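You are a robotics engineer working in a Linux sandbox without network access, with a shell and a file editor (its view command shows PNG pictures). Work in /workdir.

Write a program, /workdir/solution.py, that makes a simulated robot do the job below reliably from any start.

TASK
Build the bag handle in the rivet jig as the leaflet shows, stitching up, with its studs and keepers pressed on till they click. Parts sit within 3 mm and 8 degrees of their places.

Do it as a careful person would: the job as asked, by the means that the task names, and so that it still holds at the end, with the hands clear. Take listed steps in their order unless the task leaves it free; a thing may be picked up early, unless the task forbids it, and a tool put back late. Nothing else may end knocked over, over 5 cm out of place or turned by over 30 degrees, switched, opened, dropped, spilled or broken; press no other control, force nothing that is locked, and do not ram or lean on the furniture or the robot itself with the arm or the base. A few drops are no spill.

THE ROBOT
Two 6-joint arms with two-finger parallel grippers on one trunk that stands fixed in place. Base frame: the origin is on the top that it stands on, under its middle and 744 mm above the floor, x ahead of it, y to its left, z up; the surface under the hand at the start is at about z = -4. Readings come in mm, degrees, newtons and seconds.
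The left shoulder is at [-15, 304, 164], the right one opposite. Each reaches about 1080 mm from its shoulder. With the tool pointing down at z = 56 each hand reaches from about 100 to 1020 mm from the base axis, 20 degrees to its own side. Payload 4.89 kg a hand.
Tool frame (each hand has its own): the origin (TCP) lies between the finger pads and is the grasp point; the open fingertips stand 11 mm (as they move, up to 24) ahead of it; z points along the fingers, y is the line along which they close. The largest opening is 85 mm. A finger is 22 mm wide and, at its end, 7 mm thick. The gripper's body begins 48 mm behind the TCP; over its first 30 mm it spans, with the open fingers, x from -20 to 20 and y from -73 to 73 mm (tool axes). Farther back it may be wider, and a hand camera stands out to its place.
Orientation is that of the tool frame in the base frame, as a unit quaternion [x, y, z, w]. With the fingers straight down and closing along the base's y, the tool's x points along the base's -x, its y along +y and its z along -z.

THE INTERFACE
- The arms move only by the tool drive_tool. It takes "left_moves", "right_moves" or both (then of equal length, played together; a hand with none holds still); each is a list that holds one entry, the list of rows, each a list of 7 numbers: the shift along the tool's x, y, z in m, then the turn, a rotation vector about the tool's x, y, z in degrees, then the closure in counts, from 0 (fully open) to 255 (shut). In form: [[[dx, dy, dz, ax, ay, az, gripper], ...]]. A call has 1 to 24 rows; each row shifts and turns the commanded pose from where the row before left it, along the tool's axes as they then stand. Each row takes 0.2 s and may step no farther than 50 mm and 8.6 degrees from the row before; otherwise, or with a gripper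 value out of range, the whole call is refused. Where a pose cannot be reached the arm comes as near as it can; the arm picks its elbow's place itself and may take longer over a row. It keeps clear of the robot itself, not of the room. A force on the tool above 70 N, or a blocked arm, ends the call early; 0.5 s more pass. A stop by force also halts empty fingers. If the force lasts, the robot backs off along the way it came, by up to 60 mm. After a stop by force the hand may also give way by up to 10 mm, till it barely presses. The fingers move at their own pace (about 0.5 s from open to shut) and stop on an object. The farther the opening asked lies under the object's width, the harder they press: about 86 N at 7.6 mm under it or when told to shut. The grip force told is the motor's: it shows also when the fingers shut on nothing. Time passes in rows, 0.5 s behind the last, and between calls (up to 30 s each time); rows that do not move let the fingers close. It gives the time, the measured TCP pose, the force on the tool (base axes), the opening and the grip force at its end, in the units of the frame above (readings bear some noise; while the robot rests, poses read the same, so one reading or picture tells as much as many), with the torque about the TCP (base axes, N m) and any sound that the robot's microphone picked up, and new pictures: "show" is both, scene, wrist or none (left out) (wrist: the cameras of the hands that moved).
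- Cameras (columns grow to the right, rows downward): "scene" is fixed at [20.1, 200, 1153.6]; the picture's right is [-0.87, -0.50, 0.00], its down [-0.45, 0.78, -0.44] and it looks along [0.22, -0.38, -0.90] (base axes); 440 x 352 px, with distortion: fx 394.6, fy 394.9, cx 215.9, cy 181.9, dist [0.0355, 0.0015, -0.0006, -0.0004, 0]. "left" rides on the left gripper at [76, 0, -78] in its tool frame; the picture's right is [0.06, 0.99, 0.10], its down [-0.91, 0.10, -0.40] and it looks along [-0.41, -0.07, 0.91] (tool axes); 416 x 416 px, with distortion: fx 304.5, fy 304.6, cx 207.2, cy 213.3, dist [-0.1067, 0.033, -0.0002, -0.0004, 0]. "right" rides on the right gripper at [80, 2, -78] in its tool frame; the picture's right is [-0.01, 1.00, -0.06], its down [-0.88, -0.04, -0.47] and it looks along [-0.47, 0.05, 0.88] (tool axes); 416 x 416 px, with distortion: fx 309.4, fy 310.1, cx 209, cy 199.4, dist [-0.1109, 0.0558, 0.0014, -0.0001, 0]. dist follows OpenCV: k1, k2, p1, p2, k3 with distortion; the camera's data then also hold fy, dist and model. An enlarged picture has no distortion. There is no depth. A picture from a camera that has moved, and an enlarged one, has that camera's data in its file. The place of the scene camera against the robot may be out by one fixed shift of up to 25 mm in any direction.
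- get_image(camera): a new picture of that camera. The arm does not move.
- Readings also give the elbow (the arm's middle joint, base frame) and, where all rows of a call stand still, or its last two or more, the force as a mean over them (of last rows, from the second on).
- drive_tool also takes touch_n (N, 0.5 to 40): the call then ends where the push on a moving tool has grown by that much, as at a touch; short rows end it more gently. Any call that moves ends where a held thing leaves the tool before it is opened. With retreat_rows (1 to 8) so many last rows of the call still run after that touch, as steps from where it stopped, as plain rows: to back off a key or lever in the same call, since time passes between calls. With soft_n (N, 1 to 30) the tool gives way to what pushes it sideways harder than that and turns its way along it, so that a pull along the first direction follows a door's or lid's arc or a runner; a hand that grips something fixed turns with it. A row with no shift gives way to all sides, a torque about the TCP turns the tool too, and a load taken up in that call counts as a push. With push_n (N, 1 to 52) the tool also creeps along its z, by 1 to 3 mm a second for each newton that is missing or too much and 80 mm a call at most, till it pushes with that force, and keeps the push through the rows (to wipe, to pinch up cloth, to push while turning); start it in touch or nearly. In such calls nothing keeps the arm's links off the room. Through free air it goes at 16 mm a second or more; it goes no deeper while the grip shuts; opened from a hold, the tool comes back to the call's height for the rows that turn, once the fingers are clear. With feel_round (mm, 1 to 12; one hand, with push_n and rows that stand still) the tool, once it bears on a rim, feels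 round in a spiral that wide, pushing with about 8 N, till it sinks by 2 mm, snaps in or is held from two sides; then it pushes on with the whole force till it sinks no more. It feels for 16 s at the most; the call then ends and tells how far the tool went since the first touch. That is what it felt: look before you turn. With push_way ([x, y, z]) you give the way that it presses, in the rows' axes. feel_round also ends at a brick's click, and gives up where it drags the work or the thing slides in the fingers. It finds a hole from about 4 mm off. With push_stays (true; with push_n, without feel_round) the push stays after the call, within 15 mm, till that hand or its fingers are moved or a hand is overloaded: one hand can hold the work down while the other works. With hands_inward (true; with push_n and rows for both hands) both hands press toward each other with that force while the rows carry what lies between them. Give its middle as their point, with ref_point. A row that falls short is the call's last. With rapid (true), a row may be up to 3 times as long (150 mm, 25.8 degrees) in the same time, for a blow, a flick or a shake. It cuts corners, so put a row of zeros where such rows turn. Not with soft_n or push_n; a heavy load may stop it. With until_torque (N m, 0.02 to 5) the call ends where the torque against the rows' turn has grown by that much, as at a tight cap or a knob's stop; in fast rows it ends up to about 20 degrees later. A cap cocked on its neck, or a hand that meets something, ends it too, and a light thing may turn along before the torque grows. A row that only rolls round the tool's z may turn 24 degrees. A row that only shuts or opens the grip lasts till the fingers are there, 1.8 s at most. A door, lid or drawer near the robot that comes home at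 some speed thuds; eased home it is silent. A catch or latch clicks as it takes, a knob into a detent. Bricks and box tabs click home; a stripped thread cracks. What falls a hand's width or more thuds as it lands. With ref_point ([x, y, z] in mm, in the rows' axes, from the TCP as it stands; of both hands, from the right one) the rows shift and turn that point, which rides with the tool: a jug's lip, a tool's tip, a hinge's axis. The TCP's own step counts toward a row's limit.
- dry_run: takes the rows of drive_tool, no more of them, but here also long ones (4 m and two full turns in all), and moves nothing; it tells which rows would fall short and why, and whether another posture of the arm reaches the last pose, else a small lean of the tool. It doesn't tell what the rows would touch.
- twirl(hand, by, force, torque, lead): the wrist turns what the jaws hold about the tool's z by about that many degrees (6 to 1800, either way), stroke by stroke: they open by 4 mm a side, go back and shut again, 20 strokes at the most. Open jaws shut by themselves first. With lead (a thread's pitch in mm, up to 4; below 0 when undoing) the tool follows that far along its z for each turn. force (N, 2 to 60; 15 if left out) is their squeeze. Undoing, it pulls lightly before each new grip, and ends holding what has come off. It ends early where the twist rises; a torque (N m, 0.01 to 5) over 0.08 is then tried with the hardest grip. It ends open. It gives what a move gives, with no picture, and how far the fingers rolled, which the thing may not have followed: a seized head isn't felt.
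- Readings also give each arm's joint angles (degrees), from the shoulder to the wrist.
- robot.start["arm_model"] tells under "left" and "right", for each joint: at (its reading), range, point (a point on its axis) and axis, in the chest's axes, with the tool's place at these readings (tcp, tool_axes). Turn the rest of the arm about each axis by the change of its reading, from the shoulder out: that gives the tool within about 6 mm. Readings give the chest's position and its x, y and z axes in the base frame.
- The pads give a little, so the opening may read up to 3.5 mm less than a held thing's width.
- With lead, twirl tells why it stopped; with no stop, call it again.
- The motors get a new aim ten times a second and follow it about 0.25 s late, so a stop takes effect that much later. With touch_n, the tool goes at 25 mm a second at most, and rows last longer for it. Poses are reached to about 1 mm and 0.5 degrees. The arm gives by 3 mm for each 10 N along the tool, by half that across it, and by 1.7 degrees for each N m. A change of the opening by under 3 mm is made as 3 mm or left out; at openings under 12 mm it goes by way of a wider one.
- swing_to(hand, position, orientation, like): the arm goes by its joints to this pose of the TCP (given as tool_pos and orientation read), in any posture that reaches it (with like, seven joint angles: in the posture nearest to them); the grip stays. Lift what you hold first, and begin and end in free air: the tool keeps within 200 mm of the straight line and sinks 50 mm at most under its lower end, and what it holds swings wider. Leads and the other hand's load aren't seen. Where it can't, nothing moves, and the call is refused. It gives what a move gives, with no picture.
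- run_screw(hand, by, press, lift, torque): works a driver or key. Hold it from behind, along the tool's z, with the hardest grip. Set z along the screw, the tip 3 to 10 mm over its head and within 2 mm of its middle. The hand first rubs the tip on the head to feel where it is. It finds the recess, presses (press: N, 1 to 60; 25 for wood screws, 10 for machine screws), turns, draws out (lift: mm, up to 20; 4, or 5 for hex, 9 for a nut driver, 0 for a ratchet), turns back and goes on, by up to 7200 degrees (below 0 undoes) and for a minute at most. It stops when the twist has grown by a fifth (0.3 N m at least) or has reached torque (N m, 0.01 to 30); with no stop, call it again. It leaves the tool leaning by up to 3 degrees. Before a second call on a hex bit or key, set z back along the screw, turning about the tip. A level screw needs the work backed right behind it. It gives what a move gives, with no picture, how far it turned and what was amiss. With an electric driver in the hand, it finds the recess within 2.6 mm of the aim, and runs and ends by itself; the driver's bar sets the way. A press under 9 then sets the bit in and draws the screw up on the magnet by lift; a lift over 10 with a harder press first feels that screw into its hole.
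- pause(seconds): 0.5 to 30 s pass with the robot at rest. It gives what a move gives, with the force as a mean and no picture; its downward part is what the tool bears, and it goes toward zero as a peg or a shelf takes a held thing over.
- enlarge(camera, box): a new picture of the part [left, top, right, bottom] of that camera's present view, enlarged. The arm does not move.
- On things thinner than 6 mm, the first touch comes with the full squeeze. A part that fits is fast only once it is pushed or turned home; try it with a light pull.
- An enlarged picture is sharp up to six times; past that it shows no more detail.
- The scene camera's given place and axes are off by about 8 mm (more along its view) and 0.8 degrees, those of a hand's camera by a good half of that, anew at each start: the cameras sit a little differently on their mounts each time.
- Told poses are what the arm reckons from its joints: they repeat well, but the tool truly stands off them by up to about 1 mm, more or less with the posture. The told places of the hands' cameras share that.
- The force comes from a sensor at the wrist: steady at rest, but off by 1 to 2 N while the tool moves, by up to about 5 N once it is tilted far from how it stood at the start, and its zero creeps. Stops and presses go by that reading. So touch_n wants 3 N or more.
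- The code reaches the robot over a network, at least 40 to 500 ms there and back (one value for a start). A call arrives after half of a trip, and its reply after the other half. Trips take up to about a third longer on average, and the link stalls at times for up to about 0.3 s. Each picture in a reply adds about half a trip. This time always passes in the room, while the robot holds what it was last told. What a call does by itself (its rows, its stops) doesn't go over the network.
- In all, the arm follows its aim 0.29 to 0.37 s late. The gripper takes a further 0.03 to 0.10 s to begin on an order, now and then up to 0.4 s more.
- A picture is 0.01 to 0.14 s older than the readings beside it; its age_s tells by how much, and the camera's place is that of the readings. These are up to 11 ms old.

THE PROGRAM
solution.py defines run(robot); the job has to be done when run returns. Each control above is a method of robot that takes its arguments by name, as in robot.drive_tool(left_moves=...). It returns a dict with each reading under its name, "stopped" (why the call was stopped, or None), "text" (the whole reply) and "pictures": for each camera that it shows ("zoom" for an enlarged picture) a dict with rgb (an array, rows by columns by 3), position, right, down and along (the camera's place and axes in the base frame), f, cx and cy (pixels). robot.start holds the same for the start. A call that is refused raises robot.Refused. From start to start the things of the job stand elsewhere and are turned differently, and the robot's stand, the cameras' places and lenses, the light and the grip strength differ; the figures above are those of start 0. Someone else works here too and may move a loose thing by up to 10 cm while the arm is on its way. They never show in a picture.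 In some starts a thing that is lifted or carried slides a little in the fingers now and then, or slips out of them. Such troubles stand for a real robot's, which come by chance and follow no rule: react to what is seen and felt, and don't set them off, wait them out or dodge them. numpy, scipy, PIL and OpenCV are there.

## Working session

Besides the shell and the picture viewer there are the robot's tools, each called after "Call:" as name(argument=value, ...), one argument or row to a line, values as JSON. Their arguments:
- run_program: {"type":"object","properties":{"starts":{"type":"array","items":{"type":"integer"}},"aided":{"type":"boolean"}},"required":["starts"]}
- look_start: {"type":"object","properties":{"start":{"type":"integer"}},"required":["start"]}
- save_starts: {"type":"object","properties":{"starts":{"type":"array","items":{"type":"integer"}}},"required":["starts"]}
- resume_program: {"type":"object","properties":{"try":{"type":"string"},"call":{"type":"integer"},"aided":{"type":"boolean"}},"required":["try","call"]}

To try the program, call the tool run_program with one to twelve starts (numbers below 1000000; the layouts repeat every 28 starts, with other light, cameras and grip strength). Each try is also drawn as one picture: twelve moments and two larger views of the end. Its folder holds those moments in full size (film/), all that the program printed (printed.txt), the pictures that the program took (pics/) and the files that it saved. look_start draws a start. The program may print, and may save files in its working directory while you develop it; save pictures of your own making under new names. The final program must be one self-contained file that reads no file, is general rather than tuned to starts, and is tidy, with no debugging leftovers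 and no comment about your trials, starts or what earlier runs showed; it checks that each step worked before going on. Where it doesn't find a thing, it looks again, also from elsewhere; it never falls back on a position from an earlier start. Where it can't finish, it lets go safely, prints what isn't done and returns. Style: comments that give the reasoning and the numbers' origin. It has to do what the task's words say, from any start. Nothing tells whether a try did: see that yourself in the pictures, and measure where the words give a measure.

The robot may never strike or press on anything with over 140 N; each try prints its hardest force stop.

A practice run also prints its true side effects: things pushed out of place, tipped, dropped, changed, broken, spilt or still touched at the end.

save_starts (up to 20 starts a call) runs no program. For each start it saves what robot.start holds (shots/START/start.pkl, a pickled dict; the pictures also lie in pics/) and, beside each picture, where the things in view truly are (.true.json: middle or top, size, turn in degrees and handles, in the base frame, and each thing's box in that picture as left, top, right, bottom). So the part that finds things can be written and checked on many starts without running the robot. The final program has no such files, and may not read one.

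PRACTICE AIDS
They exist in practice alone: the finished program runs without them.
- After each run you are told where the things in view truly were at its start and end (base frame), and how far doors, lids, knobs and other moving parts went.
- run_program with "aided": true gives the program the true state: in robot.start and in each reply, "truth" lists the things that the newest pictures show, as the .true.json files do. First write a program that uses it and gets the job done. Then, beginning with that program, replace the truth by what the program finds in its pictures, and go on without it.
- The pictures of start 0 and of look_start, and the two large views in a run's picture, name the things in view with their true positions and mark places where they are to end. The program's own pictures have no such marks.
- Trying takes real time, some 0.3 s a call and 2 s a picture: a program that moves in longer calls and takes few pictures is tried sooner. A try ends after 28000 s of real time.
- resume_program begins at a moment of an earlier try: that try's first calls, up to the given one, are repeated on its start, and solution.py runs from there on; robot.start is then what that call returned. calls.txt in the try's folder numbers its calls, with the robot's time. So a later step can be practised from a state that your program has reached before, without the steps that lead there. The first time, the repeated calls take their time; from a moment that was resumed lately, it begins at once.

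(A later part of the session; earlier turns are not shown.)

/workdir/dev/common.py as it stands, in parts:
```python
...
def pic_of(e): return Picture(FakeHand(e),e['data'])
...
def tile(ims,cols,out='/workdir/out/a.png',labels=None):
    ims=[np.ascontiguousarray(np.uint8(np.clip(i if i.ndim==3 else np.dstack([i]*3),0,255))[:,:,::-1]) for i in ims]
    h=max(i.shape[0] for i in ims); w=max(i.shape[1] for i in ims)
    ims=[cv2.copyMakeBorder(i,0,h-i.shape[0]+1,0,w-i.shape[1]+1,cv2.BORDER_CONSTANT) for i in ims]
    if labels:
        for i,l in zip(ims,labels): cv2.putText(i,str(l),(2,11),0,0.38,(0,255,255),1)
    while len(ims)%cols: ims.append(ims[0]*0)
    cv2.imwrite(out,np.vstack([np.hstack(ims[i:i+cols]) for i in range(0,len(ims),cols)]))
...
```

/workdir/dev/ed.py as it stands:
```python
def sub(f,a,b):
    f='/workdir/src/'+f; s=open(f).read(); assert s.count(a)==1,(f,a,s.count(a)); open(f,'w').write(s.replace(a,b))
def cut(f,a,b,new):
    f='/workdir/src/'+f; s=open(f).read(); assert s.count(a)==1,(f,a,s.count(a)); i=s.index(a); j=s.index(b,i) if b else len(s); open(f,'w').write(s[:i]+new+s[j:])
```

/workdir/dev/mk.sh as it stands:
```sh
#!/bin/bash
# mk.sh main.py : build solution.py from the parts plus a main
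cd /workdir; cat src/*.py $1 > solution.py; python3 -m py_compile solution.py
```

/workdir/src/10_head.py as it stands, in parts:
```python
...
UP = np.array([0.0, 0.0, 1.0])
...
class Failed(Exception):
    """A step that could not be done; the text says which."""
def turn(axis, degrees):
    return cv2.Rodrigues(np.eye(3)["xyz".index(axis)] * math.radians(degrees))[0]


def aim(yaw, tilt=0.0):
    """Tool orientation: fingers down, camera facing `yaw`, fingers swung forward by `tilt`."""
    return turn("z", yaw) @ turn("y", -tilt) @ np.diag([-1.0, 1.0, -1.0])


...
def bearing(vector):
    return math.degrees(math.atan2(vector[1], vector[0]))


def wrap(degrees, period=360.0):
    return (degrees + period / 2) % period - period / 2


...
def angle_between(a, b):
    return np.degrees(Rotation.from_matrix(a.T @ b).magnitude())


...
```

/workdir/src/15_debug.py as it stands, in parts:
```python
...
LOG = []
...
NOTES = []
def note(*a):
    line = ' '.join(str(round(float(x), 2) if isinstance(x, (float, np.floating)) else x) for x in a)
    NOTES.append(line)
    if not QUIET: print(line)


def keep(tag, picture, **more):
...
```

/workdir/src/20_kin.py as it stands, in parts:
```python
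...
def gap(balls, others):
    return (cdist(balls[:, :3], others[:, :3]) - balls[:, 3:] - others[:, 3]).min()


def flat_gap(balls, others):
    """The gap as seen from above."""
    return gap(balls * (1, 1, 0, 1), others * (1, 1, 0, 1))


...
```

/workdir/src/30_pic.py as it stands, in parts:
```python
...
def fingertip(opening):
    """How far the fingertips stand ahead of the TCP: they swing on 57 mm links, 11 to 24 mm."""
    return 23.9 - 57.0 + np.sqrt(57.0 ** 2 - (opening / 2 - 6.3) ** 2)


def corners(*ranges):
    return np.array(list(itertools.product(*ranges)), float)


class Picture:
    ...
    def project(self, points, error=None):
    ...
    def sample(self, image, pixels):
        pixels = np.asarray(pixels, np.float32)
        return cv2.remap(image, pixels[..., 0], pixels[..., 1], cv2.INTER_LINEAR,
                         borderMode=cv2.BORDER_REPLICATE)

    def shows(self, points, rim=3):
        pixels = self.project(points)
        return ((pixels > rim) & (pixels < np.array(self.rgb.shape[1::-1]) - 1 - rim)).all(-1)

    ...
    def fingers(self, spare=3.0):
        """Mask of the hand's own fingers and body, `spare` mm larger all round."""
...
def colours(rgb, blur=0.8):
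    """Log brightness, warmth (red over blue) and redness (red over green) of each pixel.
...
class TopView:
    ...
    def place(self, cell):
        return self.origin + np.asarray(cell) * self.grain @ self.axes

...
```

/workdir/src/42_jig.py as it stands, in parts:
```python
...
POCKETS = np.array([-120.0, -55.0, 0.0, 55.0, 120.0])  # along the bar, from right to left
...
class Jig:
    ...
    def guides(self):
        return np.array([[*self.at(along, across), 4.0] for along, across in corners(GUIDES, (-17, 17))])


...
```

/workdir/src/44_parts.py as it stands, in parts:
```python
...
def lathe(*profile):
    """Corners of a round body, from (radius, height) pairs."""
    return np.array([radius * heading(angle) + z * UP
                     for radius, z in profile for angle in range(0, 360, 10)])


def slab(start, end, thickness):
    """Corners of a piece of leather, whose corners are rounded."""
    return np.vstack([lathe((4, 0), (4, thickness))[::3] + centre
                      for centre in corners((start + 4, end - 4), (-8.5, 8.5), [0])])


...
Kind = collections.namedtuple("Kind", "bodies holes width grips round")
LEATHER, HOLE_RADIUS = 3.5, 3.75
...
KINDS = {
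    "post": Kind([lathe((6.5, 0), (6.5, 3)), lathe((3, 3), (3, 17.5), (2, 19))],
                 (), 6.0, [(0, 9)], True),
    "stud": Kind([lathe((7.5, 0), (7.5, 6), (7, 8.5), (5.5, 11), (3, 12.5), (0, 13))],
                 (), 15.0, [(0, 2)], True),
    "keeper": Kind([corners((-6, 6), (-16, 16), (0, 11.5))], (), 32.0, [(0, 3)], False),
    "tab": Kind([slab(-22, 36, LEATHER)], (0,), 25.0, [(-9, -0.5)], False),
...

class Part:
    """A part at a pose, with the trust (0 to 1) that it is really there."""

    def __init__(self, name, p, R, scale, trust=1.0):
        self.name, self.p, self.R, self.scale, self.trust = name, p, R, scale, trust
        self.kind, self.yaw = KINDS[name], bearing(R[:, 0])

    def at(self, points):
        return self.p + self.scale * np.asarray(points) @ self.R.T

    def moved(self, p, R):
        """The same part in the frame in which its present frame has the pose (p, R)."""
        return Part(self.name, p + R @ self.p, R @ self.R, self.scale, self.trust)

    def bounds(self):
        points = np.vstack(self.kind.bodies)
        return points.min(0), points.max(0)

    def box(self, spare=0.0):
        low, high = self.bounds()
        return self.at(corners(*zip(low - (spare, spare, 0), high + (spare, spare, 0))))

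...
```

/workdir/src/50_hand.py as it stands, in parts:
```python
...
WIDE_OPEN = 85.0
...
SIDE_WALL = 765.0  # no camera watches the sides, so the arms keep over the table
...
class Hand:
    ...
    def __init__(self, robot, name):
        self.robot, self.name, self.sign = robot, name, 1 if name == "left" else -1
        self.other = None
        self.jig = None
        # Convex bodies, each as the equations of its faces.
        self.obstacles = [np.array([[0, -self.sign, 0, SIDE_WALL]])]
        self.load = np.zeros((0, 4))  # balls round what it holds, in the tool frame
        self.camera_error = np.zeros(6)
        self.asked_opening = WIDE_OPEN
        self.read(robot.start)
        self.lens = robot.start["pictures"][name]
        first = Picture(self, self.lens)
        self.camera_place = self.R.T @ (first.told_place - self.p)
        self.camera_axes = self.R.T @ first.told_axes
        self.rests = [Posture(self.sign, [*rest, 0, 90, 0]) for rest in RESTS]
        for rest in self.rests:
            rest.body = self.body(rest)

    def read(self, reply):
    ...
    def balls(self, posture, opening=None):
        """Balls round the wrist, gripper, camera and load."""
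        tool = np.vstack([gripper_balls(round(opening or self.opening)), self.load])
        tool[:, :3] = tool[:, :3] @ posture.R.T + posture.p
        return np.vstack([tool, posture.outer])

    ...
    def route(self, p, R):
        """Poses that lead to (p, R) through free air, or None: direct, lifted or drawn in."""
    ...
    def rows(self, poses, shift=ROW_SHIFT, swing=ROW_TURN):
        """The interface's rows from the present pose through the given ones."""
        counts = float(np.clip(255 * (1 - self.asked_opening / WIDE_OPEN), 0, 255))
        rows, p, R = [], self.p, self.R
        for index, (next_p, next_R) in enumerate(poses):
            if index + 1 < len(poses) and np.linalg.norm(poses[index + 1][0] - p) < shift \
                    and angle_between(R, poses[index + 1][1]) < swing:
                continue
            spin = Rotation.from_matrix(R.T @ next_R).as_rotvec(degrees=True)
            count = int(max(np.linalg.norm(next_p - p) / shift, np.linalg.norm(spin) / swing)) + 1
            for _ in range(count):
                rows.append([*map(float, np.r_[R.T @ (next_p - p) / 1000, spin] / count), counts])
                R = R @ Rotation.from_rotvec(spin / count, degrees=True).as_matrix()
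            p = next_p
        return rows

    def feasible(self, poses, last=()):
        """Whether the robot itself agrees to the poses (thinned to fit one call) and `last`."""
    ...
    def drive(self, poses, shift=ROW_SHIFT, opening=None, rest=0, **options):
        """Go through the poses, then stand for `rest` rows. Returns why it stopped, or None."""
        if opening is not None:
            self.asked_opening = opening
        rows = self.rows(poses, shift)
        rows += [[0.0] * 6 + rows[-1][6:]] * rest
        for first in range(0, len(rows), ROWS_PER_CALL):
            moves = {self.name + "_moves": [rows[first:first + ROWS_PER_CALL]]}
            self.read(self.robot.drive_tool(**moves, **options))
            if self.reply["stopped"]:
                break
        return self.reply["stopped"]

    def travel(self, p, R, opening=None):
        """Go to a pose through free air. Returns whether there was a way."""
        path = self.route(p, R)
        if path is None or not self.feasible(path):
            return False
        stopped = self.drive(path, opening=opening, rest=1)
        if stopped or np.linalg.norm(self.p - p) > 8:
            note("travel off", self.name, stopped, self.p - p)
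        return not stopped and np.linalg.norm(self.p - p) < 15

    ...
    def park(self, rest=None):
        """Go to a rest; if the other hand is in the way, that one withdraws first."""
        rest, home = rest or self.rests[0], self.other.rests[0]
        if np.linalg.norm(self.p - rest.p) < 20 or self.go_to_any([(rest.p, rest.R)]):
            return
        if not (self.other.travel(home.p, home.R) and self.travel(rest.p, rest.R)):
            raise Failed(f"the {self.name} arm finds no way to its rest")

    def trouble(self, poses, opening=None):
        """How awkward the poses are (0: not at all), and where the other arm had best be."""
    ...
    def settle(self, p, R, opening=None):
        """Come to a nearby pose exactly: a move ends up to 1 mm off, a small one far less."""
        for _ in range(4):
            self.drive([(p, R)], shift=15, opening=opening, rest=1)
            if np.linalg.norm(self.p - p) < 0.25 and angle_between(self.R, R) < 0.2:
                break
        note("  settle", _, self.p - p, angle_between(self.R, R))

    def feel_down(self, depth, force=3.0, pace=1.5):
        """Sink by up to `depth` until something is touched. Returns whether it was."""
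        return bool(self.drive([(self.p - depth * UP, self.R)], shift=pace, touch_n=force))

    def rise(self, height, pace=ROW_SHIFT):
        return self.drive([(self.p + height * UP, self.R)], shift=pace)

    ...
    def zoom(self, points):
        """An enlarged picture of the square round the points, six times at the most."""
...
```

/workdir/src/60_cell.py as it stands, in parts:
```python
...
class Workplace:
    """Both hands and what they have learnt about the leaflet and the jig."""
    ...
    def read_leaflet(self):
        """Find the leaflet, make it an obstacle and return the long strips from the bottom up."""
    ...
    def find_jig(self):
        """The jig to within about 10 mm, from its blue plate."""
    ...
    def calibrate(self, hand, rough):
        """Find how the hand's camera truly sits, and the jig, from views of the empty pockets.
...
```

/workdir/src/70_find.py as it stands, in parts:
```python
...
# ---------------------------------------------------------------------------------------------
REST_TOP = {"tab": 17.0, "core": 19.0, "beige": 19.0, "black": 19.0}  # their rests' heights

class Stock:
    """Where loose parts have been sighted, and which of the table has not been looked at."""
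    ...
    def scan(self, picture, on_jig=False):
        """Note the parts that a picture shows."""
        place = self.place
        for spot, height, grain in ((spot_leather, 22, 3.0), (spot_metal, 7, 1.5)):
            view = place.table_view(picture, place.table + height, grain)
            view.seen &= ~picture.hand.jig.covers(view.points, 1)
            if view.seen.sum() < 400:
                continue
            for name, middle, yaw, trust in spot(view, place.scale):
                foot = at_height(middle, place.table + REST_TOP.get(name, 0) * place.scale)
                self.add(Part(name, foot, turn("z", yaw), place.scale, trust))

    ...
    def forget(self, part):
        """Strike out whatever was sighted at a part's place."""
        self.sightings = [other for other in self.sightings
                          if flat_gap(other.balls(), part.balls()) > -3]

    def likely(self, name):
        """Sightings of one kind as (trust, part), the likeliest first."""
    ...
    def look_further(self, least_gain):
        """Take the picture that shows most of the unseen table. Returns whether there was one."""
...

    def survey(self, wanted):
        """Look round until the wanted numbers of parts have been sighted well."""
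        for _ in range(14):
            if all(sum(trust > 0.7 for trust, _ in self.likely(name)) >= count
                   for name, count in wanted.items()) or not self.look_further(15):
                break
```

```bash
cd /workdir && cat >> dev/common.py <<'E'
def logs(pat):
    for f in sorted(glob.glob('/workdir/runs/'+pat+'/log.pkl')): yield f.split('/')[-2],pickle.load(open(f,'rb'))
E
cat > dev/h0.py <<'E'
exec(open('/workdir/dev/common.py').read())
ims=[];lab=[]
for s,log in logs('014_*'):
    for i,e in enumerate(log):
        if e['tag']=='hover' and e['part'][0] in ('post','stud','keeper','tab'): ims.append(cv2.resize(e['data']['rgb'],(200,200),interpolation=cv2.INTER_AREA)); lab.append(f"{s[9:]} {i}")
tile(ims,8,labels=lab)
E
python3 dev/h0.py
```

```text
(no output)
```

View /workdir/out/a.png

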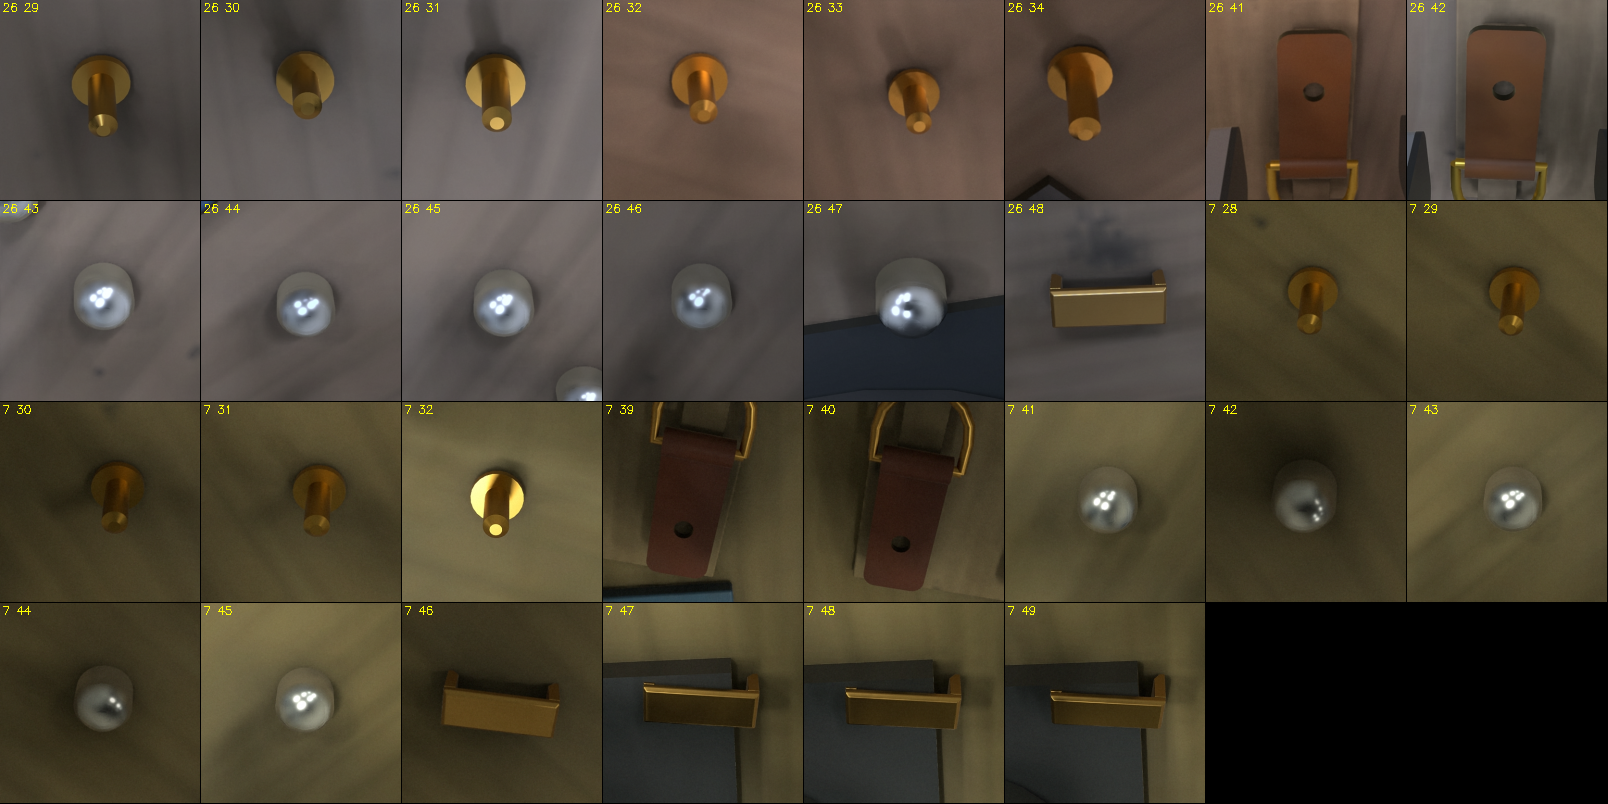

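```bash
cd /workdir && cat > src/48_fit.py <<'E'
# ---------------------------------------------------------------------------------------------
# Fitting a part's outline to a close-up
# ---------------------------------------------------------------------------------------------
class Edges:
    """The colour edges of a picture, for fitting parts that lie near `point`."""

    def __init__(self, picture, point):
        self.picture = picture
        self.per_mm = picture.focal[0] / np.linalg.norm(point - picture.pose()[0])
        self.blur = max(0.16 * self.per_mm, 0.8)
        layers = np.float32(colours(picture.rgb, self.blur) * (1, 1.2, 1.2))
        gx, gy = (cv2.Sobel(layers, -1, *way, scale=self.blur / 8) for way in ((1, 0), (0, 1)))
        self.tensor = np.dstack([(gx * gx).sum(2), 2 * (gx * gy).sum(2), (gy * gy).sum(2)])
        self.tensor /= np.median(self.tensor[..., ::2]) + 1e-7  # in units of the picture's grain
        self.hidden = np.float32(picture.fingers(0.6))

    def across(self, pixels, normals, tensor=None):
        """Edge strength across the outline: `pixels` holds a row for each of its points."""
        tensor = self.picture.sample(self.tensor if tensor is None else tensor, pixels)
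        x, y = normals.T
        return np.sqrt(np.einsum("ijk,ki->ij", tensor, [x * x, x * y, y * y]).clip(0))

    def outline(self, part):
        """Points (part's frame) on its visible outline and rims, and their normals (picture)."""
        picture, loops, hulls = self.picture, [], []
        for body in part.kind.bodies:
            pixels = np.float32(picture.project(part.at(body)))
            order = cv2.convexHull(pixels, returnPoints=False)[:, 0]
            loops.append(evenly(body[order], int(12 * np.sqrt(np.ptp(body, axis=0).sum()))))
            hulls.append(pixels[order])
        loops += [lathe((HOLE_RADIUS, LEATHER)) + (x, 0, 0) for x in part.kind.holes]
        points, normals = [], []
        for index, loop in enumerate(loops):
            pixels = picture.project(part.at(loop))
            along = np.roll(pixels, 1, 0) - np.roll(pixels, -1, 0)
            free = picture.shows(part.at(loop)) & (picture.sample(self.hidden, pixels[None])[0] == 0)
            for hull in (hulls[:index] + hulls[index + 1:]) if index < len(hulls) else ():
                free &= [cv2.pointPolygonTest(hull, tuple(pixel), True) < -0.1 for pixel in pixels]
            points.append(loop[free])
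            normals.append((along[:, ::-1] * (1, -1) / np.hypot(*along.T)[:, None])[free])
        return np.vstack(points), np.vstack(normals)

    def search(self, part, ways, reach, turns):
        """The pose that shows most edges, shifted along two ways and turned by one of `turns`."""
        step = max(np.sqrt(np.prod(reach)) / 14, 0.3)
        shifts = corners(*(np.arange(-r, r + step / 2, step) for r in reach)) @ ways
        tensor = cv2.GaussianBlur(self.tensor, (0, 0), 0.4 * step * self.per_mm)
        best, best_score = part, -1
        for spin in turns:
            turned = Part(part.name, part.p, spin @ part.R, part.scale)
            points, normals = self.outline(turned)
            if len(points) < 20:
                continue
            skip = len(points) // 90 + 1
            pixels = self.picture.project(turned.at(points[::skip])[:, None] + shifts)
            strength = self.across(pixels, normals[::skip], tensor)
            scores = (strength / (strength + 8)).mean(0)
            if scores.max() > best_score:
                best, best_score = turned.moved(shifts[scores.argmax()], np.eye(3)), scores.max()
        return best

    def snap_to(self, part, band):
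        """Outline points, their normals and the edges' pixels within `band` mm; the share found."""
        points, normals = self.outline(part)
        if len(points) < 20:
            return points[:0], normals[:0], normals[:0], 0.0
        offsets = np.linspace(-1, 1, 41) * max(band * self.per_mm, 1.5)
        pixels = self.picture.project(part.at(points))[:, None] + normals[:, None] * offsets[:, None]
        strength = self.across(pixels, normals)
        peak = strength.argmax(1)
        found = (peak % 40 > 0) & (strength.max(1) > 3.5)
        return points[found], normals[found], pixels[found, peak[found]], found.mean()


def evenly(loop, count):
    """So many points at even steps round a closed line."""
    loop = np.vstack([loop, loop[:1]])
    run = np.r_[0, np.linalg.norm(np.diff(loop, axis=0), axis=1).cumsum()]
    steps = np.linspace(0, run[-1], count, endpoint=False)
    return np.transpose([np.interp(steps, run, column) for column in loop.T])


def refine(views, part, prior, axes, doubt):
    """The pose near `part` that fits the views' edges; its trust is the share of edges found.

    `doubt` says how far (mm, degrees) it may lie from `prior`, along and about the given axes.
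    """
    def posed(x):
        spin = cv2.Rodrigues(axes @ np.radians(x[3:]))[0]
        return Part(part.name, prior.p + axes @ x[:3], spin @ prior.R, part.scale)

    x = np.r_[(part.p - prior.p) @ axes,
              Rotation.from_matrix(part.R @ prior.R.T).as_rotvec(degrees=True) @ axes]
    for band in (1.0, 0.6, 0.4):
        matches = [view.snap_to(posed(x), band) for view in views]

        def misses(x):
            pose = posed(x)
            return np.concatenate([
                ((view.picture.project(pose.at(points)) - edges) * normals).sum(1) / view.blur
                for view, (points, normals, edges, _) in zip(views, matches)])

        for _ in range(4):  # Gauss-Newton, in which stray edges count little
            miss = misses(x)
            slopes = np.transpose([(misses(x + step) - miss) / 0.01 for step in 0.01 * np.eye(6)])
            weighed = slopes.T * 0.5 / (1 + 4 * miss ** 2)
            pull = np.diag(1 / np.square(doubt))
            x = x - np.linalg.solve(weighed @ slopes + pull, weighed @ miss + pull @ x)
    fitted = posed(x)
    fitted.trust = np.mean([view.snap_to(fitted, 0.3)[3] for view in views])
    return fitted


E
python3 - <<'E'
exec(open('/workdir/dev/ed.py').read())
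sub('44_parts.py','''Kind([corners((-6, 6), (-16, 16), (0, 11.5))], (),''','''Kind([corners((-6, 6), (-16, 16), (9, 11.5)), corners((-6, 6), (-16, -13), (0, 9)),
                    corners((-6, 6), (13, 16), (0, 9))], (),''')
E
cat >> dev/common.py <<'E'
def draw(E,part,size=300,col=(0,255,0)):
    P=E.picture; k=size/416; im=cv2.resize(P.rgb,(size,size),interpolation=cv2.INTER_AREA if k<1 else cv2.INTER_CUBIC)
    im=np.uint8(255*(im/255.)**0.7)
    pts,n=E.outline(part)
    for u,v in np.int32(np.round((P.project(part.at(pts))+.5)*k-.5)).clip(0,size-1): im[v,u]=col
    return im
E
cat > dev/h1.py <<'E'
exec(open('/workdir/dev/common.py').read())
ims=[];lab=[]
for s,log in logs('014_*'):
    for i,e in enumerate(log):
        if e['tag'] in('hover','low'):
            P=pic_of(e); part=Part(*e['part']); t0=time.time(); E=Edges(P,part.p)
            strip=len(part.kind.holes)>1
            turns=[np.eye(3)] if part.kind.round else [turn('z',a) for a in (np.arange(-3,3.1,1) if strip else range(-15,16,3))]
            if e['tag']=='low': f0=part=f
            else: f0=E.search(part,part.R[:,:2].T,(45,5) if strip else (8,8),turns)
            f=refine([E],f0,part,part.R,(30,30,2 if len(part.kind.holes) else .3,.1,.1,20))
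            print(s,i,part.name,f.p-part.p,round(wrap(f.yaw-part.yaw),2),round(f.trust,2),round(time.time()-t0,2))
            if (s[9:],i) in [('26',k) for k in (29,31,34,35,36,37,38,40,41,43,46,48)]+[('7',k) for k in (42,46,40)]: ims.append(draw(E,f,330)); lab.append(f"{s[9:]} {i}")
tile(ims,5,labels=lab)
E
python3 dev/h1.py | cut -c10- | paste - - 
```

```text
26 29 post [-0.43  0.32 -0.02] -14.05 0.81 0.04	26 30 post [-0.89 -1.25 -0.03] 9.7 0.94 0.03
26 31 post [ 0.71  0.44 -0.03] -13.71 0.95 0.03	26 32 post [-1.41 -0.31 -0.03] 10.64 0.99 0.03
26 33 post [-2.87  2.22 -0.04] 4.17 0.81 0.03	26 34 post [ 1.99  2.12 -0.02] 13.17 0.79 0.03
26 35 beige [-4.34  0.93  1.36] -1.3 0.9 0.07	26 36 beige [ 0.01 -0.45 -0.35] -0.01 0.78 0.03
26 37 black [ 1.55  0.5  -1.16] -0.62 0.85 0.08	26 38 black [-0.08 -0.18 -0.31] 0.02 0.91 0.03
26 39 core [-0.48  1.15  0.1 ] -0.88 0.81 0.06	26 40 core [-0.13  0.06 -0.33] 0.03 0.77 0.03
26 41 tab [-0.29  1.67  0.06] -3.78 0.84 0.07	26 42 tab [-2.06  2.5   0.14] -3.77 0.82 0.07
26 43 stud [ 0.46  1.59 -0.02] -1.4 0.92 0.03	26 44 stud [ 1.27 -0.24 -0.02] 4.6 0.79 0.03
26 45 stud [ 0.9  -0.2  -0.01] 1.58 0.87 0.03	26 46 stud [-0.77  0.4  -0.02] 1.16 0.63 0.03
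26 47 stud [0.13 1.34 0.  ] 2.25 0.88 0.03	26 48 keeper [-1.69  0.54 -0.09] -1.92 0.44 0.07
7 28 post [-0.09  0.47 -0.05] 9.42 0.71 0.03	7 29 post [ 0.73  0.46 -0.04] 9.61 0.69 0.03
7 30 post [-1.69  0.7  -0.03] -13.91 0.7 0.03	7 31 post [-1.61  1.25 -0.03] 11.11 0.69 0.03
7 32 post [-1.64  1.2  -0.04] 12.75 0.86 0.03	7 33 beige [-2.63  1.95 -2.15] -0.83 0.96 0.07
7 34 beige [-0.26  0.28  0.38] 0.04 0.86 0.03	7 35 black [-33.82   4.44  -3.78] -1.17 0.94 0.07
7 36 black [-0.13  0.01 -0.15] -0.03 0.98 0.03	7 37 core [ 1.63  5.06 -1.76] 1.18 0.91 0.06
7 38 core [-0.35  0.05 -0.38] -0.16 0.85 0.03	7 39 tab [ 4.68 -0.45 -1.47] -4.87 0.87 0.07
7 40 tab [-1.55  5.91 -1.59] -4.74 0.9 0.07	7 41 stud [-0.15  0.55 -0.  ] -3.53 0.9 0.03
7 42 stud [ 0.23 -1.01 -0.03] 4.19 0.87 0.03	7 43 stud [-0.45  1.08 -0.  ] -2.31 0.86 0.03
7 44 stud [-0.44 -0.69  0.02] -0.4 0.95 0.03	7 45 stud [-0.84  0.98 -0.  ] -7.62 0.77 0.03
7 46 keeper [-0.4  -0.32 -0.06] -5.07 0.4 0.08	7 47 keeper [-1.05  3.06  0.01] -6.34 0.38 0.07
7 48 keeper [-1.32  3.6  -0.01] -6.73 0.39 0.08	7 49 keeper [-1.04  4.18 -0.02] -6.82 0.35 0.07
```

View /workdir/out/a.png

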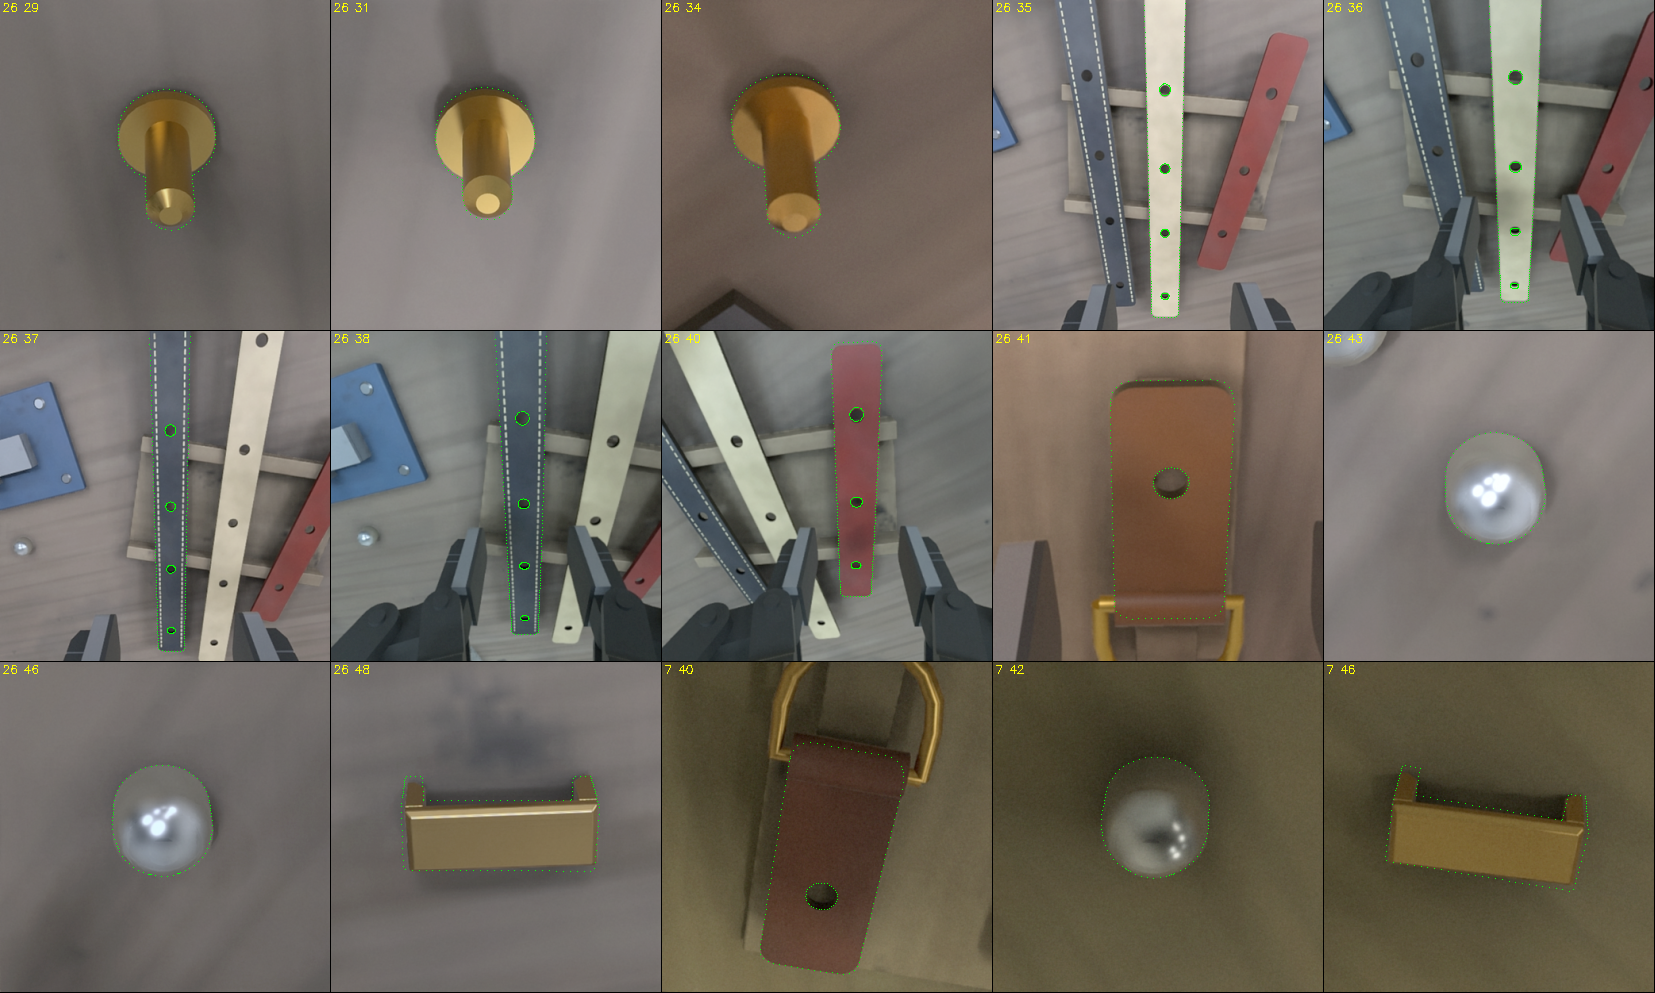

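```bash
cd /workdir && cat > dev/h2.py <<'E'
exec(open('/workdir/dev/common.py').read())
D=collections.defaultdict(list)
for s,log in logs('014_*'):
    for i,e in enumerate(log):
        if e['tag'] in('hover','low') and not (s.endswith('t7') and i>46):
            P=pic_of(e); part=Part(*e['part']); E=Edges(P,part.p); strip=len(part.kind.holes)>1
            turns=[np.eye(3)] if part.kind.round else [turn('z',a) for a in (np.arange(-3,3.1,1) if strip else range(-15,16,3))]
            f0=f if e['tag']=='low' else E.search(part,part.R[:,:2].T,(45,5) if strip else (8,8),turns)
            f=refine([E],f0,part,part.R,(30,30,2 if len(part.kind.holes) else .3,.1,.1,20))
            D['beige' if part.name=='black' else part.name].append((E,f,part))
def sl(a,b,w,t,r): return np.vstack([lathe((r,0),(r,t))[::3]+c for c in corners((a+r,b-r),(r-w,w-r),[0])])
def post(r,h,rs,hs,c): return [lathe((r-c,0),(r,c),(r,h)),lathe((rs,h),(rs,hs),(1.5,19))]
def stud(r,h,H): return [lathe((r,0),*[(r*np.cos(a),h+(H-h)*np.sin(a)) for a in np.radians(np.arange(0,91,10))])]
def keeper(w,l,li,h,hi,c): return [np.vstack([corners((-w,w),(-l,l),(hi,h-c)),corners((c-w,w-c),(c-l,l-c),[h])]),corners((-w,w),(-l,-li),(0,hi)),corners((-w,w),(li,l),(0,hi))]
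def leather(a,b,w,t,r,hr):
    global LEATHER,HOLE_RADIUS
    LEATHER,HOLE_RADIUS=t,hr; return [sl(a,b,w,t,r)]
M={'post':(post,[6.5,3,3,17,.2]),'stud':(stud,[7.5,7,13]),'keeper':(keeper,[6,15.7,13,11.5,9,.6]),'tab':(leather,[-22,36,12.5,3.5,4,3.75]),'core':(leather,[-90,90,12.5,3.5,4,3.75]),'beige':(leather,[-145,145,12.5,3.5,4,3.75])}
for n,(fn,x) in M.items():
    def cost(x,show=False):
        KINDS[n]=KINDS['black']=KINDS[n]._replace(bodies=fn(*x)); c=[]
        for E,f,part in D[n]:
            f=Part(n,f.p,f.R,f.scale); g=refine([E],f,part,part.R,(30,30,2 if len(part.kind.holes) else .3,.1,.1,20))
            pts,nr,ed,sh=E.snap_to(g,.5); m=np.abs(((E.picture.project(g.at(pts))-ed)*nr).sum(1))/E.per_mm
            c.append(m.clip(0,.3).mean()*sh+.3*(1-sh))
            if show: print(f'({g.trust:.2f} {g.p[2]-part.p[2]:.1f})',end='')
        return np.mean(c)
    x=np.array(x,float); best=cost(x); c0=best
    for st in (.4,.2,.2,.1,.1,.05):
        for i in range(len(x)):
            for sg in (1,-1):
                while True:
                    y=x.copy(); y[i]+=sg*st; c=cost(y)
                    if c<best-2e-4: x,best=y,c
                    else: break
    print(n,x,round(c0,3),round(best,3)); cost(x,True); print()
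E
time python3 dev/h2.py
```

```text
post [ 6.5  2.2  2.9 16.9  0.2] 0.138 0.07
(0.99 -0.0)(0.96 0.0)(0.95 0.0)(1.00 -0.0)(1.00 -0.0)(0.98 -0.0)(0.99 -0.0)(1.00 -0.0)(0.99 0.0)(0.99 0.0)(0.89 -0.0)
stud [ 7.5  6.2 12.5] 0.119 0.105
(0.94 -0.0)(0.85 -0.0)(0.95 -0.0)(0.71 0.0)(0.78 -0.1)(0.88 0.0)(0.91 -0.0)(0.86 0.0)(0.96 0.0)(0.79 -0.0)
keeper [ 5.6  15.6  12.95 11.85  9.    0.6 ] 0.145 0.088
(0.96 -0.0)(0.96 -0.0)
tab [-21.95  36.1   12.5    3.5    4.8    3.7 ] 0.102 0.089
(0.87 0.2)(0.86 0.3)(0.88 -1.3)(0.89 -1.2)
core [-89.6   89.    12.6    4.     4.     3.35] 0.206 0.17
(0.95 -0.8)(0.92 -1.2)(0.99 -2.2)(0.94 -2.8)
beige [-144.7   145.5    12.65    3.5     4.      3.45] 0.192 0.164
(1.00 -0.3)(0.96 -0.5)(0.94 -1.0)(0.96 -1.6)(1.00 -3.6)(1.00 -3.3)(0.98 -3.8)(1.00 -4.2)
real	0m34.409s
user	0m34.234s
sys	0m0.130s
```

```bash
cd /workdir && python3 - <<'E'
exec(open('/workdir/dev/ed.py').read())
cut('44_parts.py','def slab(','class Part','''def slab(start, end):
    """Corners of a piece of the 25 mm wide leather, whose ends are rounded."""
    return np.vstack([lathe((5, 0), (5, LEATHER))[::3] + centre
                      for centre in corners((start + 5, end - 5), (-7.5, 7.5), [0])])


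# A part's frame has its origin under its middle (a tab's: under its hole) and x along the handle.
# A grip puts the fingertips at (x, z) and meets this width, the hand being turned by one of
# `yaws`; `bother` ranks it. `bodies` are a kind's convex pieces, and its `holes` lie along x.
Grip = collections.namedtuple("Grip", "x z width yaws bother")
Kind = collections.namedtuple("Kind", "bodies holes grips round")
LEATHER, HOLE_RADIUS = 3.5, 3.7
ANY_YAW = range(0, 360, 20)
STRIP_GRIPS = [Grip(x, -1, 25, (0, 180), abs(x) / 5) for x in (0, 57, -57, 87, -87)]
LONG_STRIP = Kind([slab(-145, 145)], POCKETS, STRIP_GRIPS, False)
DOME = [(7.5 * x, 6.2 + 6.3 * y) for x, y, _ in map(heading, range(0, 90, 12))]
KINDS = {
    "post": Kind([lathe((6.4, 0), (6.5, 2.2)), lathe((2.9, 2.2), (2.9, 16.9), (1.5, 19))],
                 (), [Grip(0, 9, 5.8, ANY_YAW, 0)], True),
    "stud": Kind([lathe((7.5, 0), *DOME)], (), [Grip(0, 2, 15, ANY_YAW, 0)], True),
    "keeper": Kind([np.vstack([corners((-5.6, 5.6), (-15.6, 15.6), (9, 11.2)),
                               corners((-5, 5), (-15, 15), [11.8])]),
                    corners((-5.6, 5.6), (-15.6, -13), (0, 9)),
                    corners((-5.6, 5.6), (13, 15.6), (0, 9))],
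                   (), [Grip(0, 3, 31.2, (0, 180), 0), Grip(0, 5, 11.2, (90, 270), 45)], False),
    "tab": Kind([slab(-22, 36)], (0,), [Grip(-9, -1, 25, (0, 180), 0)], False),
    "core": Kind([slab(-90, 90)], POCKETS[1:4], STRIP_GRIPS[:3], False),
    "beige": LONG_STRIP,
    "black": LONG_STRIP,
}


''')
sub('44_parts.py','''    def bounds(''','''    def seen_from(self, p, R):
        return self.moved(-p @ R, R.T)

    def bounds(''')
cut('48_fit.py','        layers = np.float32(colours','        self.tensor = np.dstack','''        rgb = cv2.GaussianBlur(np.float32(picture.rgb), (0, 0), self.blur)
        # Relative changes of brightness, warmth and redness. Dividing by a broad mean, rather
        # than taking logarithms, leaves a blurred edge where it is.
        level = cv2.GaussianBlur(rgb, (0, 0), 6 * self.blur) + 10
        mix = np.float32([[1 / 3, 1.2, 1.2], [1 / 3, 0, -1.2], [1 / 3, -1.2, 0]])
        gx, gy = (cv2.Sobel(rgb, -1, *way) / level @ mix for way in ((1, 0), (0, 1)))
''')
sub('50_hand.py','''        # Convex bodies, each as the equations of its faces.
        self.obstacles = [np.array([[0, -self.sign, 0, SIDE_WALL]])]
''','')
sub('50_hand.py','''        self.lens = ''','''        # Convex bodies, each as the equations of its faces. Where the hand starts is no wall.
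        self.obstacles = [np.array([[0, -self.sign, 0, max(SIDE_WALL, abs(self.p[1]) + 130)]])]
        self.lens = ''')
sub('50_hand.py','''    def travel(self, p, R, opening=None):
        """Go to a pose through free air. Returns whether there was a way."""
        path = self.route(p, R)
        if path is None or not self.feasible(path):''','''    def travel(self, p, R, opening=None, then=()):
        """Go to a pose through free air, if there is a way and the poses `then` can follow."""
        path = self.route(p, R)
        if path is None or not self.feasible(path, then):
            note("  no way", self.name, p, "route" if path is None else "dry run")''')
sub('50_hand.py','''        note("  settle", _, self.p - p, angle_between(self.R, R))
''','''        if _ > 1: note("  settle", _, self.p - p, angle_between(self.R, R))

    def squeeze(self, opening):
        """Move only the fingers."""
        self.drive([], opening=opening, rest=1)
''')
sub('50_hand.py','''        rows = self.rows(poses, shift)
        rows += [[0.0] * 6 + rows[-1][6:]] * rest
''','''        counts = float(np.clip(255 * (1 - self.asked_opening / WIDE_OPEN), 0, 255))
        rows = [row + [counts] for row in self.rows(poses, shift) + [[0.0] * 6] * rest]
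''')
sub('50_hand.py','''        counts = float(np.clip(255 * (1 - self.asked_opening / WIDE_OPEN), 0, 255))
        rows, p, R = [], self.p, self.R
''','''        rows, p, R = [], self.p, self.R
''')
sub('50_hand.py','[*map(float, np.r_[R.T @ (next_p - p) / 1000, spin] / count), counts]','(np.r_[R.T @ (next_p - p) / 1000, spin] / count).tolist()')
cut('70_find.py','    def survey(','','''    def survey(self, wanted):
        """Look round until the wanted numbers of parts have been sighted well."""
        for _ in range(12):
            if all(sum(trust > 0.7 for trust, _ in self.likely(name)) >= count
                   for name, count in wanted.items()) or not self.look_further(15):
                break

    def best(self, name):
        """The likeliest sighting of a kind; the poorer it is, the sooner it looks on instead."""
        for _ in range(40):
            trust, part = (self.likely(name) + [(0, None)])[0]
            if trust > 0.4:
                return part
            if not self.look_further(3):
                if part:
                    return part
                self.unseen[:] = True
        raise Failed(f"no {name} was found")

    def neighbours(self, part):
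        """Balls round the things that the fingers must miss when they take the part."""
        others = [other.balls() for name in KINDS for trust, other in self.likely(name)
                  if trust > 0.5 and flat_gap(other.balls(), part.balls()) > -3]
        return np.vstack([self.place.left.jig.balls(), *others])


''')
sub('70_find.py','REST_TOP = {"tab": 17.0, "core": 19.0, "beige": 19.0, "black": 19.0}  # their rests\' heights','REST_HEIGHT = 17.0  # of the rests on which the leather lies, to about 2 mm')
sub('70_find.py','REST_TOP.get(name, 0) * place.scale','REST_HEIGHT * (spot is spot_leather)')
E
grep -n "commanded" -r /workdir/dev/lib0.py | head -3; python3 - <<'E'
import pickle
s=pickle.load(open('/workdir/shots/0/start.pkl','rb')); print([k for k in s])
E
```

```text
['stopped', 'text', 't', 'left_tool_pos', 'left_orientation', 'left_contact_force', 'left_ft_torque', 'left_width', 'left_grip_force', 'left_joint angles', 'left_elbow', 'right_tool_pos', 'right_orientation', 'right_contact_force', 'right_ft_torque', 'right_width', 'right_grip_force', 'right_joint angles', 'right_elbow', 'chest position', 'chest axes', 'pictures', 'arm_model']
```

```bash
cd /workdir && cat > src/80_take.py <<'E'
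# ---------------------------------------------------------------------------------------------
# Picking up
# ---------------------------------------------------------------------------------------------
Grasp = collections.namedtuple("Grasp", "hand grip yaw tilt")
APPROACH = 55.0  # the hand waits this far back from a grasp while it looks at the part
FINGER_ROOM = 12.0  # the fingers come down this much wider than the part


def grasp_pose(part, grasp):
    """The tool pose that brings the lowest bit of the pads to the grip's place on the part."""
    R = aim(grasp.yaw + (0 if part.kind.round else part.yaw), grasp.tilt)
    lowward = -np.sign(R[2, 0]) * R[:, 0]
    share = min(abs(grasp.tilt) / 45, 0.7)  # tilted pads hold with their lower corner
    tips = (part.at((grasp.grip.x, 0, grasp.grip.z)) - 11 * share * lowward
            - 11 * (1 - share) * lowward[2] * UP)
    return tips - fingertip(grasp.grip.width * part.scale) * R[:, 2], R


def finger_balls(p, R, opening):
    half = opening / 2 + 4
    tips = corners((-8, -3, 3, 8), (-half, half), [fingertip(opening) - 4])
    return np.c_[tips @ R.T + p, np.full(len(tips), 4)]


def grasps(hands, part, neighbours):
    """Yields ways to take the part, the easiest first, each with where the other arm should be."""
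    found = []
    per_degree = 3 if len(part.kind.holes) > 1 else 1  # a strip could pivot in a corner grip
    for lean in range(0, 41, 8):
        for hand, grip, tilt in itertools.product(hands, part.kind.grips, {lean, -lean}):
            opening = grip.width * part.scale + FINGER_ROOM
            for yaw in grip.yaws:
                grasp = Grasp(hand, grip, yaw, tilt)
                p, R = grasp_pose(part, grasp)
                cost, rest = hand.trouble([(p, R), (p - APPROACH * R[:, 2], R)], opening)
                if cost < np.inf:
                    crowding = max(5 - flat_gap(finger_balls(p, R, opening), neighbours), 0)
                    found.append((cost + per_degree * lean + grip.bother + 6 * crowding, grasp, rest))
        found.sort(key=lambda option: option[0])
        while found and (lean == 40 or found[0][0] < per_degree * (lean + 8)):
            yield found.pop(0)[1:]


def inspect(hand, part, rough):
    """The part as a close-up shows it, lying flat within some millimetres of where expected."""
    view = Edges(keep("hover", hand.zoom(part.box(10)), part=(part.name, part.p, part.R, part.scale)), part.p)
    strip = len(part.kind.holes) > 1
    turns = [0] if part.kind.round else np.arange(-3, 3.1) if strip else range(-15, 16, 3)
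    found = view.search(part, part.R.T[:2], (45, 6) if strip and rough else (9, 9),
                        [turn("z", angle) for angle in turns])
    height = 3 if len(part.kind.holes) else 0.3
    found = refine([view], found, found, part.R, (9, 9, height, 0.05, 0.05, 0.05 if part.kind.round else 9))
    LOG[-1]["fit"] = (found.name, found.p, found.R, found.scale, found.trust)
    note("inspect", len(LOG) - 1, part.name, found.p, found.p - part.p, wrap(found.yaw - part.yaw), "trust", found.trust)
    return found


def look_in_hand(hand, held):
    """The held part (tool frame) as a picture shows it: it may have slid or pivoted in the pads."""
    part = held.moved(hand.p, hand.R)
    view = Edges(keep("held", hand.zoom(part.box(5)), part=(part.name, part.p, part.R, part.scale)), part.p)
    found = refine([view], part, part, hand.R, (1, 1, 0.5, 0.3, 1.5, 0.05 if part.kind.round else 0.5))
    LOG[-1]["fit"] = (found.name, found.p, found.R, found.scale, found.trust)
    found = found.seen_from(hand.p, hand.R)
    note("held", len(LOG) - 1, found.p, found.p - held.p, Rotation.from_matrix(found.R @ held.R.T).as_rotvec(degrees=True), "trust", found.trust, "w", hand.opening)
    return found


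class Picker:
    def __init__(self, place, stock):
        self.place, self.stock = place, stock

    def hover(self, part):
        """Bring a hand over the part, ready to take it. Returns the grasp, or None."""
        ways = grasps(self.place.hands, part, self.stock.neighbours(part))
        for grasp, rest in itertools.islice(ways, 60):
            p, R = grasp_pose(part, grasp)
            grasp.hand.other.park(rest)
            opening = max(grasp.grip.width * part.scale + FINGER_ROOM, 34)
            if grasp.hand.travel(p - APPROACH * R[:, 2], R, opening, then=[(p, R)]):
                note("hover", part.name, part.p, grasp.hand.name, grasp.grip.x, grasp.grip.width, grasp[2:], "t", grasp.hand.reply["t"])
                return grasp
        return None

    def grip(self, part, grasp):
        """Close on the part and lift it. Returns it in the tool frame, or None."""
        hand, width = grasp.hand, grasp.grip.width * part.scale
        p, R = grasp_pose(part, grasp)
        hand.settle(p - 18 * R[:, 2], R, width + FINGER_ROOM)
        if hand.drive([(p, R)], shift=5, touch_n=8):
            note("  bumped", hand.p - p, hand.force)
            hand.drive([(p - APPROACH * R[:, 2], R)], shift=20)
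            return None
        hand.squeeze(max(width - 3, 0))
        held = part.seen_from(hand.p, hand.R)
        note("  grip", hand.p - p, "w", hand.opening - width, hand.reply[hand.name + "_grip_force"], hand.force, held.p)
        held.p[1] = 0
        hand.drive([(hand.p + 8 * UP, R)], shift=4)
        hand.load = held.balls()
        hand.drive([(p + 12 * UP - APPROACH * R[:, 2], R)], shift=20)
        return held

    def take(self, name):
        """Pick up a part of this kind. Returns the hand and the part in its tool frame."""
        for _ in range(12):
            part = self.stock.best(name)
            self.stock.sightings.remove(part)
            grasp = self.hover(part)
            if grasp is None:
                continue
            seen = inspect(grasp.hand, part, True)
            if seen.trust < 0.55:
                continue
            self.stock.forget(seen)
            held = self.grip(seen, grasp)
            if held:
                return grasp, look_in_hand(grasp.hand, held)
        raise Failed(f"no {name} could be picked up")


E
rm src/80_build.py
cat > src/90_build.py <<'E'
# ---------------------------------------------------------------------------------------------
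# Building
# ---------------------------------------------------------------------------------------------
KIT = {"post": 5, "beige": 1, "black": 1, "core": 1, "tab": 2, "stud": 5, "keeper": 2}
Seat = collections.namedtuple("Seat", "name along up yaws")


def seats(bottom, top):
    return ([Seat("post", x, -2.4, ANY_YAW) for x in POCKETS]
            + [Seat(bottom, 0, 0, (0, 180)), Seat("core", 0, LEATHER, (0, 180)),
               Seat("tab", POCKETS[0], LEATHER, [180]), Seat("tab", POCKETS[4], LEATHER, [0]),
               Seat(top, 0, 2 * LEATHER, (0, 180))]
            + [Seat("stud", x, 3 * LEATHER, ANY_YAW) for x in POCKETS]
            + [Seat("keeper", x, 3 * LEATHER - 9, (0, 180)) for x in (-87.5, 87.5)])


def seat_pose(jig, seat, yaw, held):
    R = turn("z", jig.yaw + yaw) @ held.R.T
    return jig.at(seat.along, 0, seat.up) - R @ held.p, R


def carry(hand, held, seat):
    options = []
    over = hand.jig.middle[2] + 32 - hand.jig.at(0, 0, seat.up)[2]
    for yaw in seat.yaws:
        p, R = seat_pose(hand.jig, seat, yaw, held)
        cost, rest = hand.trouble([(p, R), (p + over * UP, R)])
        cost += 6 * max(2 - gap(finger_balls(p, R, hand.opening + 8), hand.jig.guides() + (0, 0, 5, 0)), 0)
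        options.append((cost, yaw, rest, p, R))
    for cost, yaw, rest, p, R in sorted(options, key=lambda option: option[0]):
        if cost < np.inf:
            hand.other.park(rest)
            if hand.travel(p + over * UP, R, then=[(p, R)]):
                return yaw
    raise Failed("no way to the jig")


E
cat > dev/main_x1.py <<'E'
def sound(hand):
    return [l for l in hand.reply['text'].split('\n') if 'sound' in l or 'click' in l or 'thud' in l]

def run(robot):
    global QUIET
    QUIET = True
    W = Workplace(robot)
    try:
        order = W.read_leaflet(); rough = W.find_jig()
        for h in W.hands:
            W.calibrate(h, rough); rough = h.jig
        S = Stock(W); S.survey(KIT); K = Picker(W, S)
        for seat in seats(*order):
            g, held = K.take(seat.name); h = g.hand
            yaw = carry(h, held, seat)
            held = look_in_hand(h, held)
            p, R = seat_pose(h.jig, seat, yaw, held)
            clear = {'post': 6, 'keeper': 12}.get(seat.name, (20 - seat.up) * W.scale)
            h.settle(p + clear * UP, R); f0 = h.force
            st = h.drive([(p - 1.5 * UP, R)], shift=1.5, touch_n=8)
            note('PLACE', seat.name, h.p - p, h.force - f0, bool(st), sound(h))
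            if seat.name in ('stud', 'keeper') and seat.along > 0:
                h.squeeze(0)
                for k in range(12):
                    h.drive([(h.p - 2 * UP, h.R)], shift=1)
                    note('   push', h.p - p, h.force - f0, sound(h))
                    if sound(h) or h.force[2] > 52: break
                note(h.reply['text'])
            keep('placed', h.zoom(held.moved(h.p, h.R).box(10)))
            h.squeeze(max(g.grip.width * W.scale + 8, 14)); h.load = np.zeros((0, 4))
            h.rise(20, 7)
            if seat.name in ('stud', 'keeper') and seat.along <= 0:
                R2 = aim(bearing(-R[:, 0])); top = h.jig.at(seat.along, 0, seat.up + held.bounds()[1][2]) + 23.9 * UP
                h.drive([(top + 10 * UP, R2)]); keep('before', h.zoom(held.moved(p, R).box(10)))
                h.squeeze(0); h.feel_down(12, 5)
                for k in range(12):
                    note('   press', h.p - top, h.force - f0, sound(h), h.opening)
                    if sound(h) or h.force[2] > 52: break
                    h.drive([(h.p - 2 * UP, h.R)], shift=1)
                h.rise(25, 10)
            h.drive([(p + 45 * UP, R)], opening=45)
            keep('after', h.zoom(held.moved(p, R).box(10)))
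    finally:
        pickle.dump(LOG, open('log.pkl', 'wb')); open('notes.txt', 'w').write('\n'.join(NOTES) + '\n')
E
dev/mk.sh dev/main_x1.py
```

```text
(no output)
```

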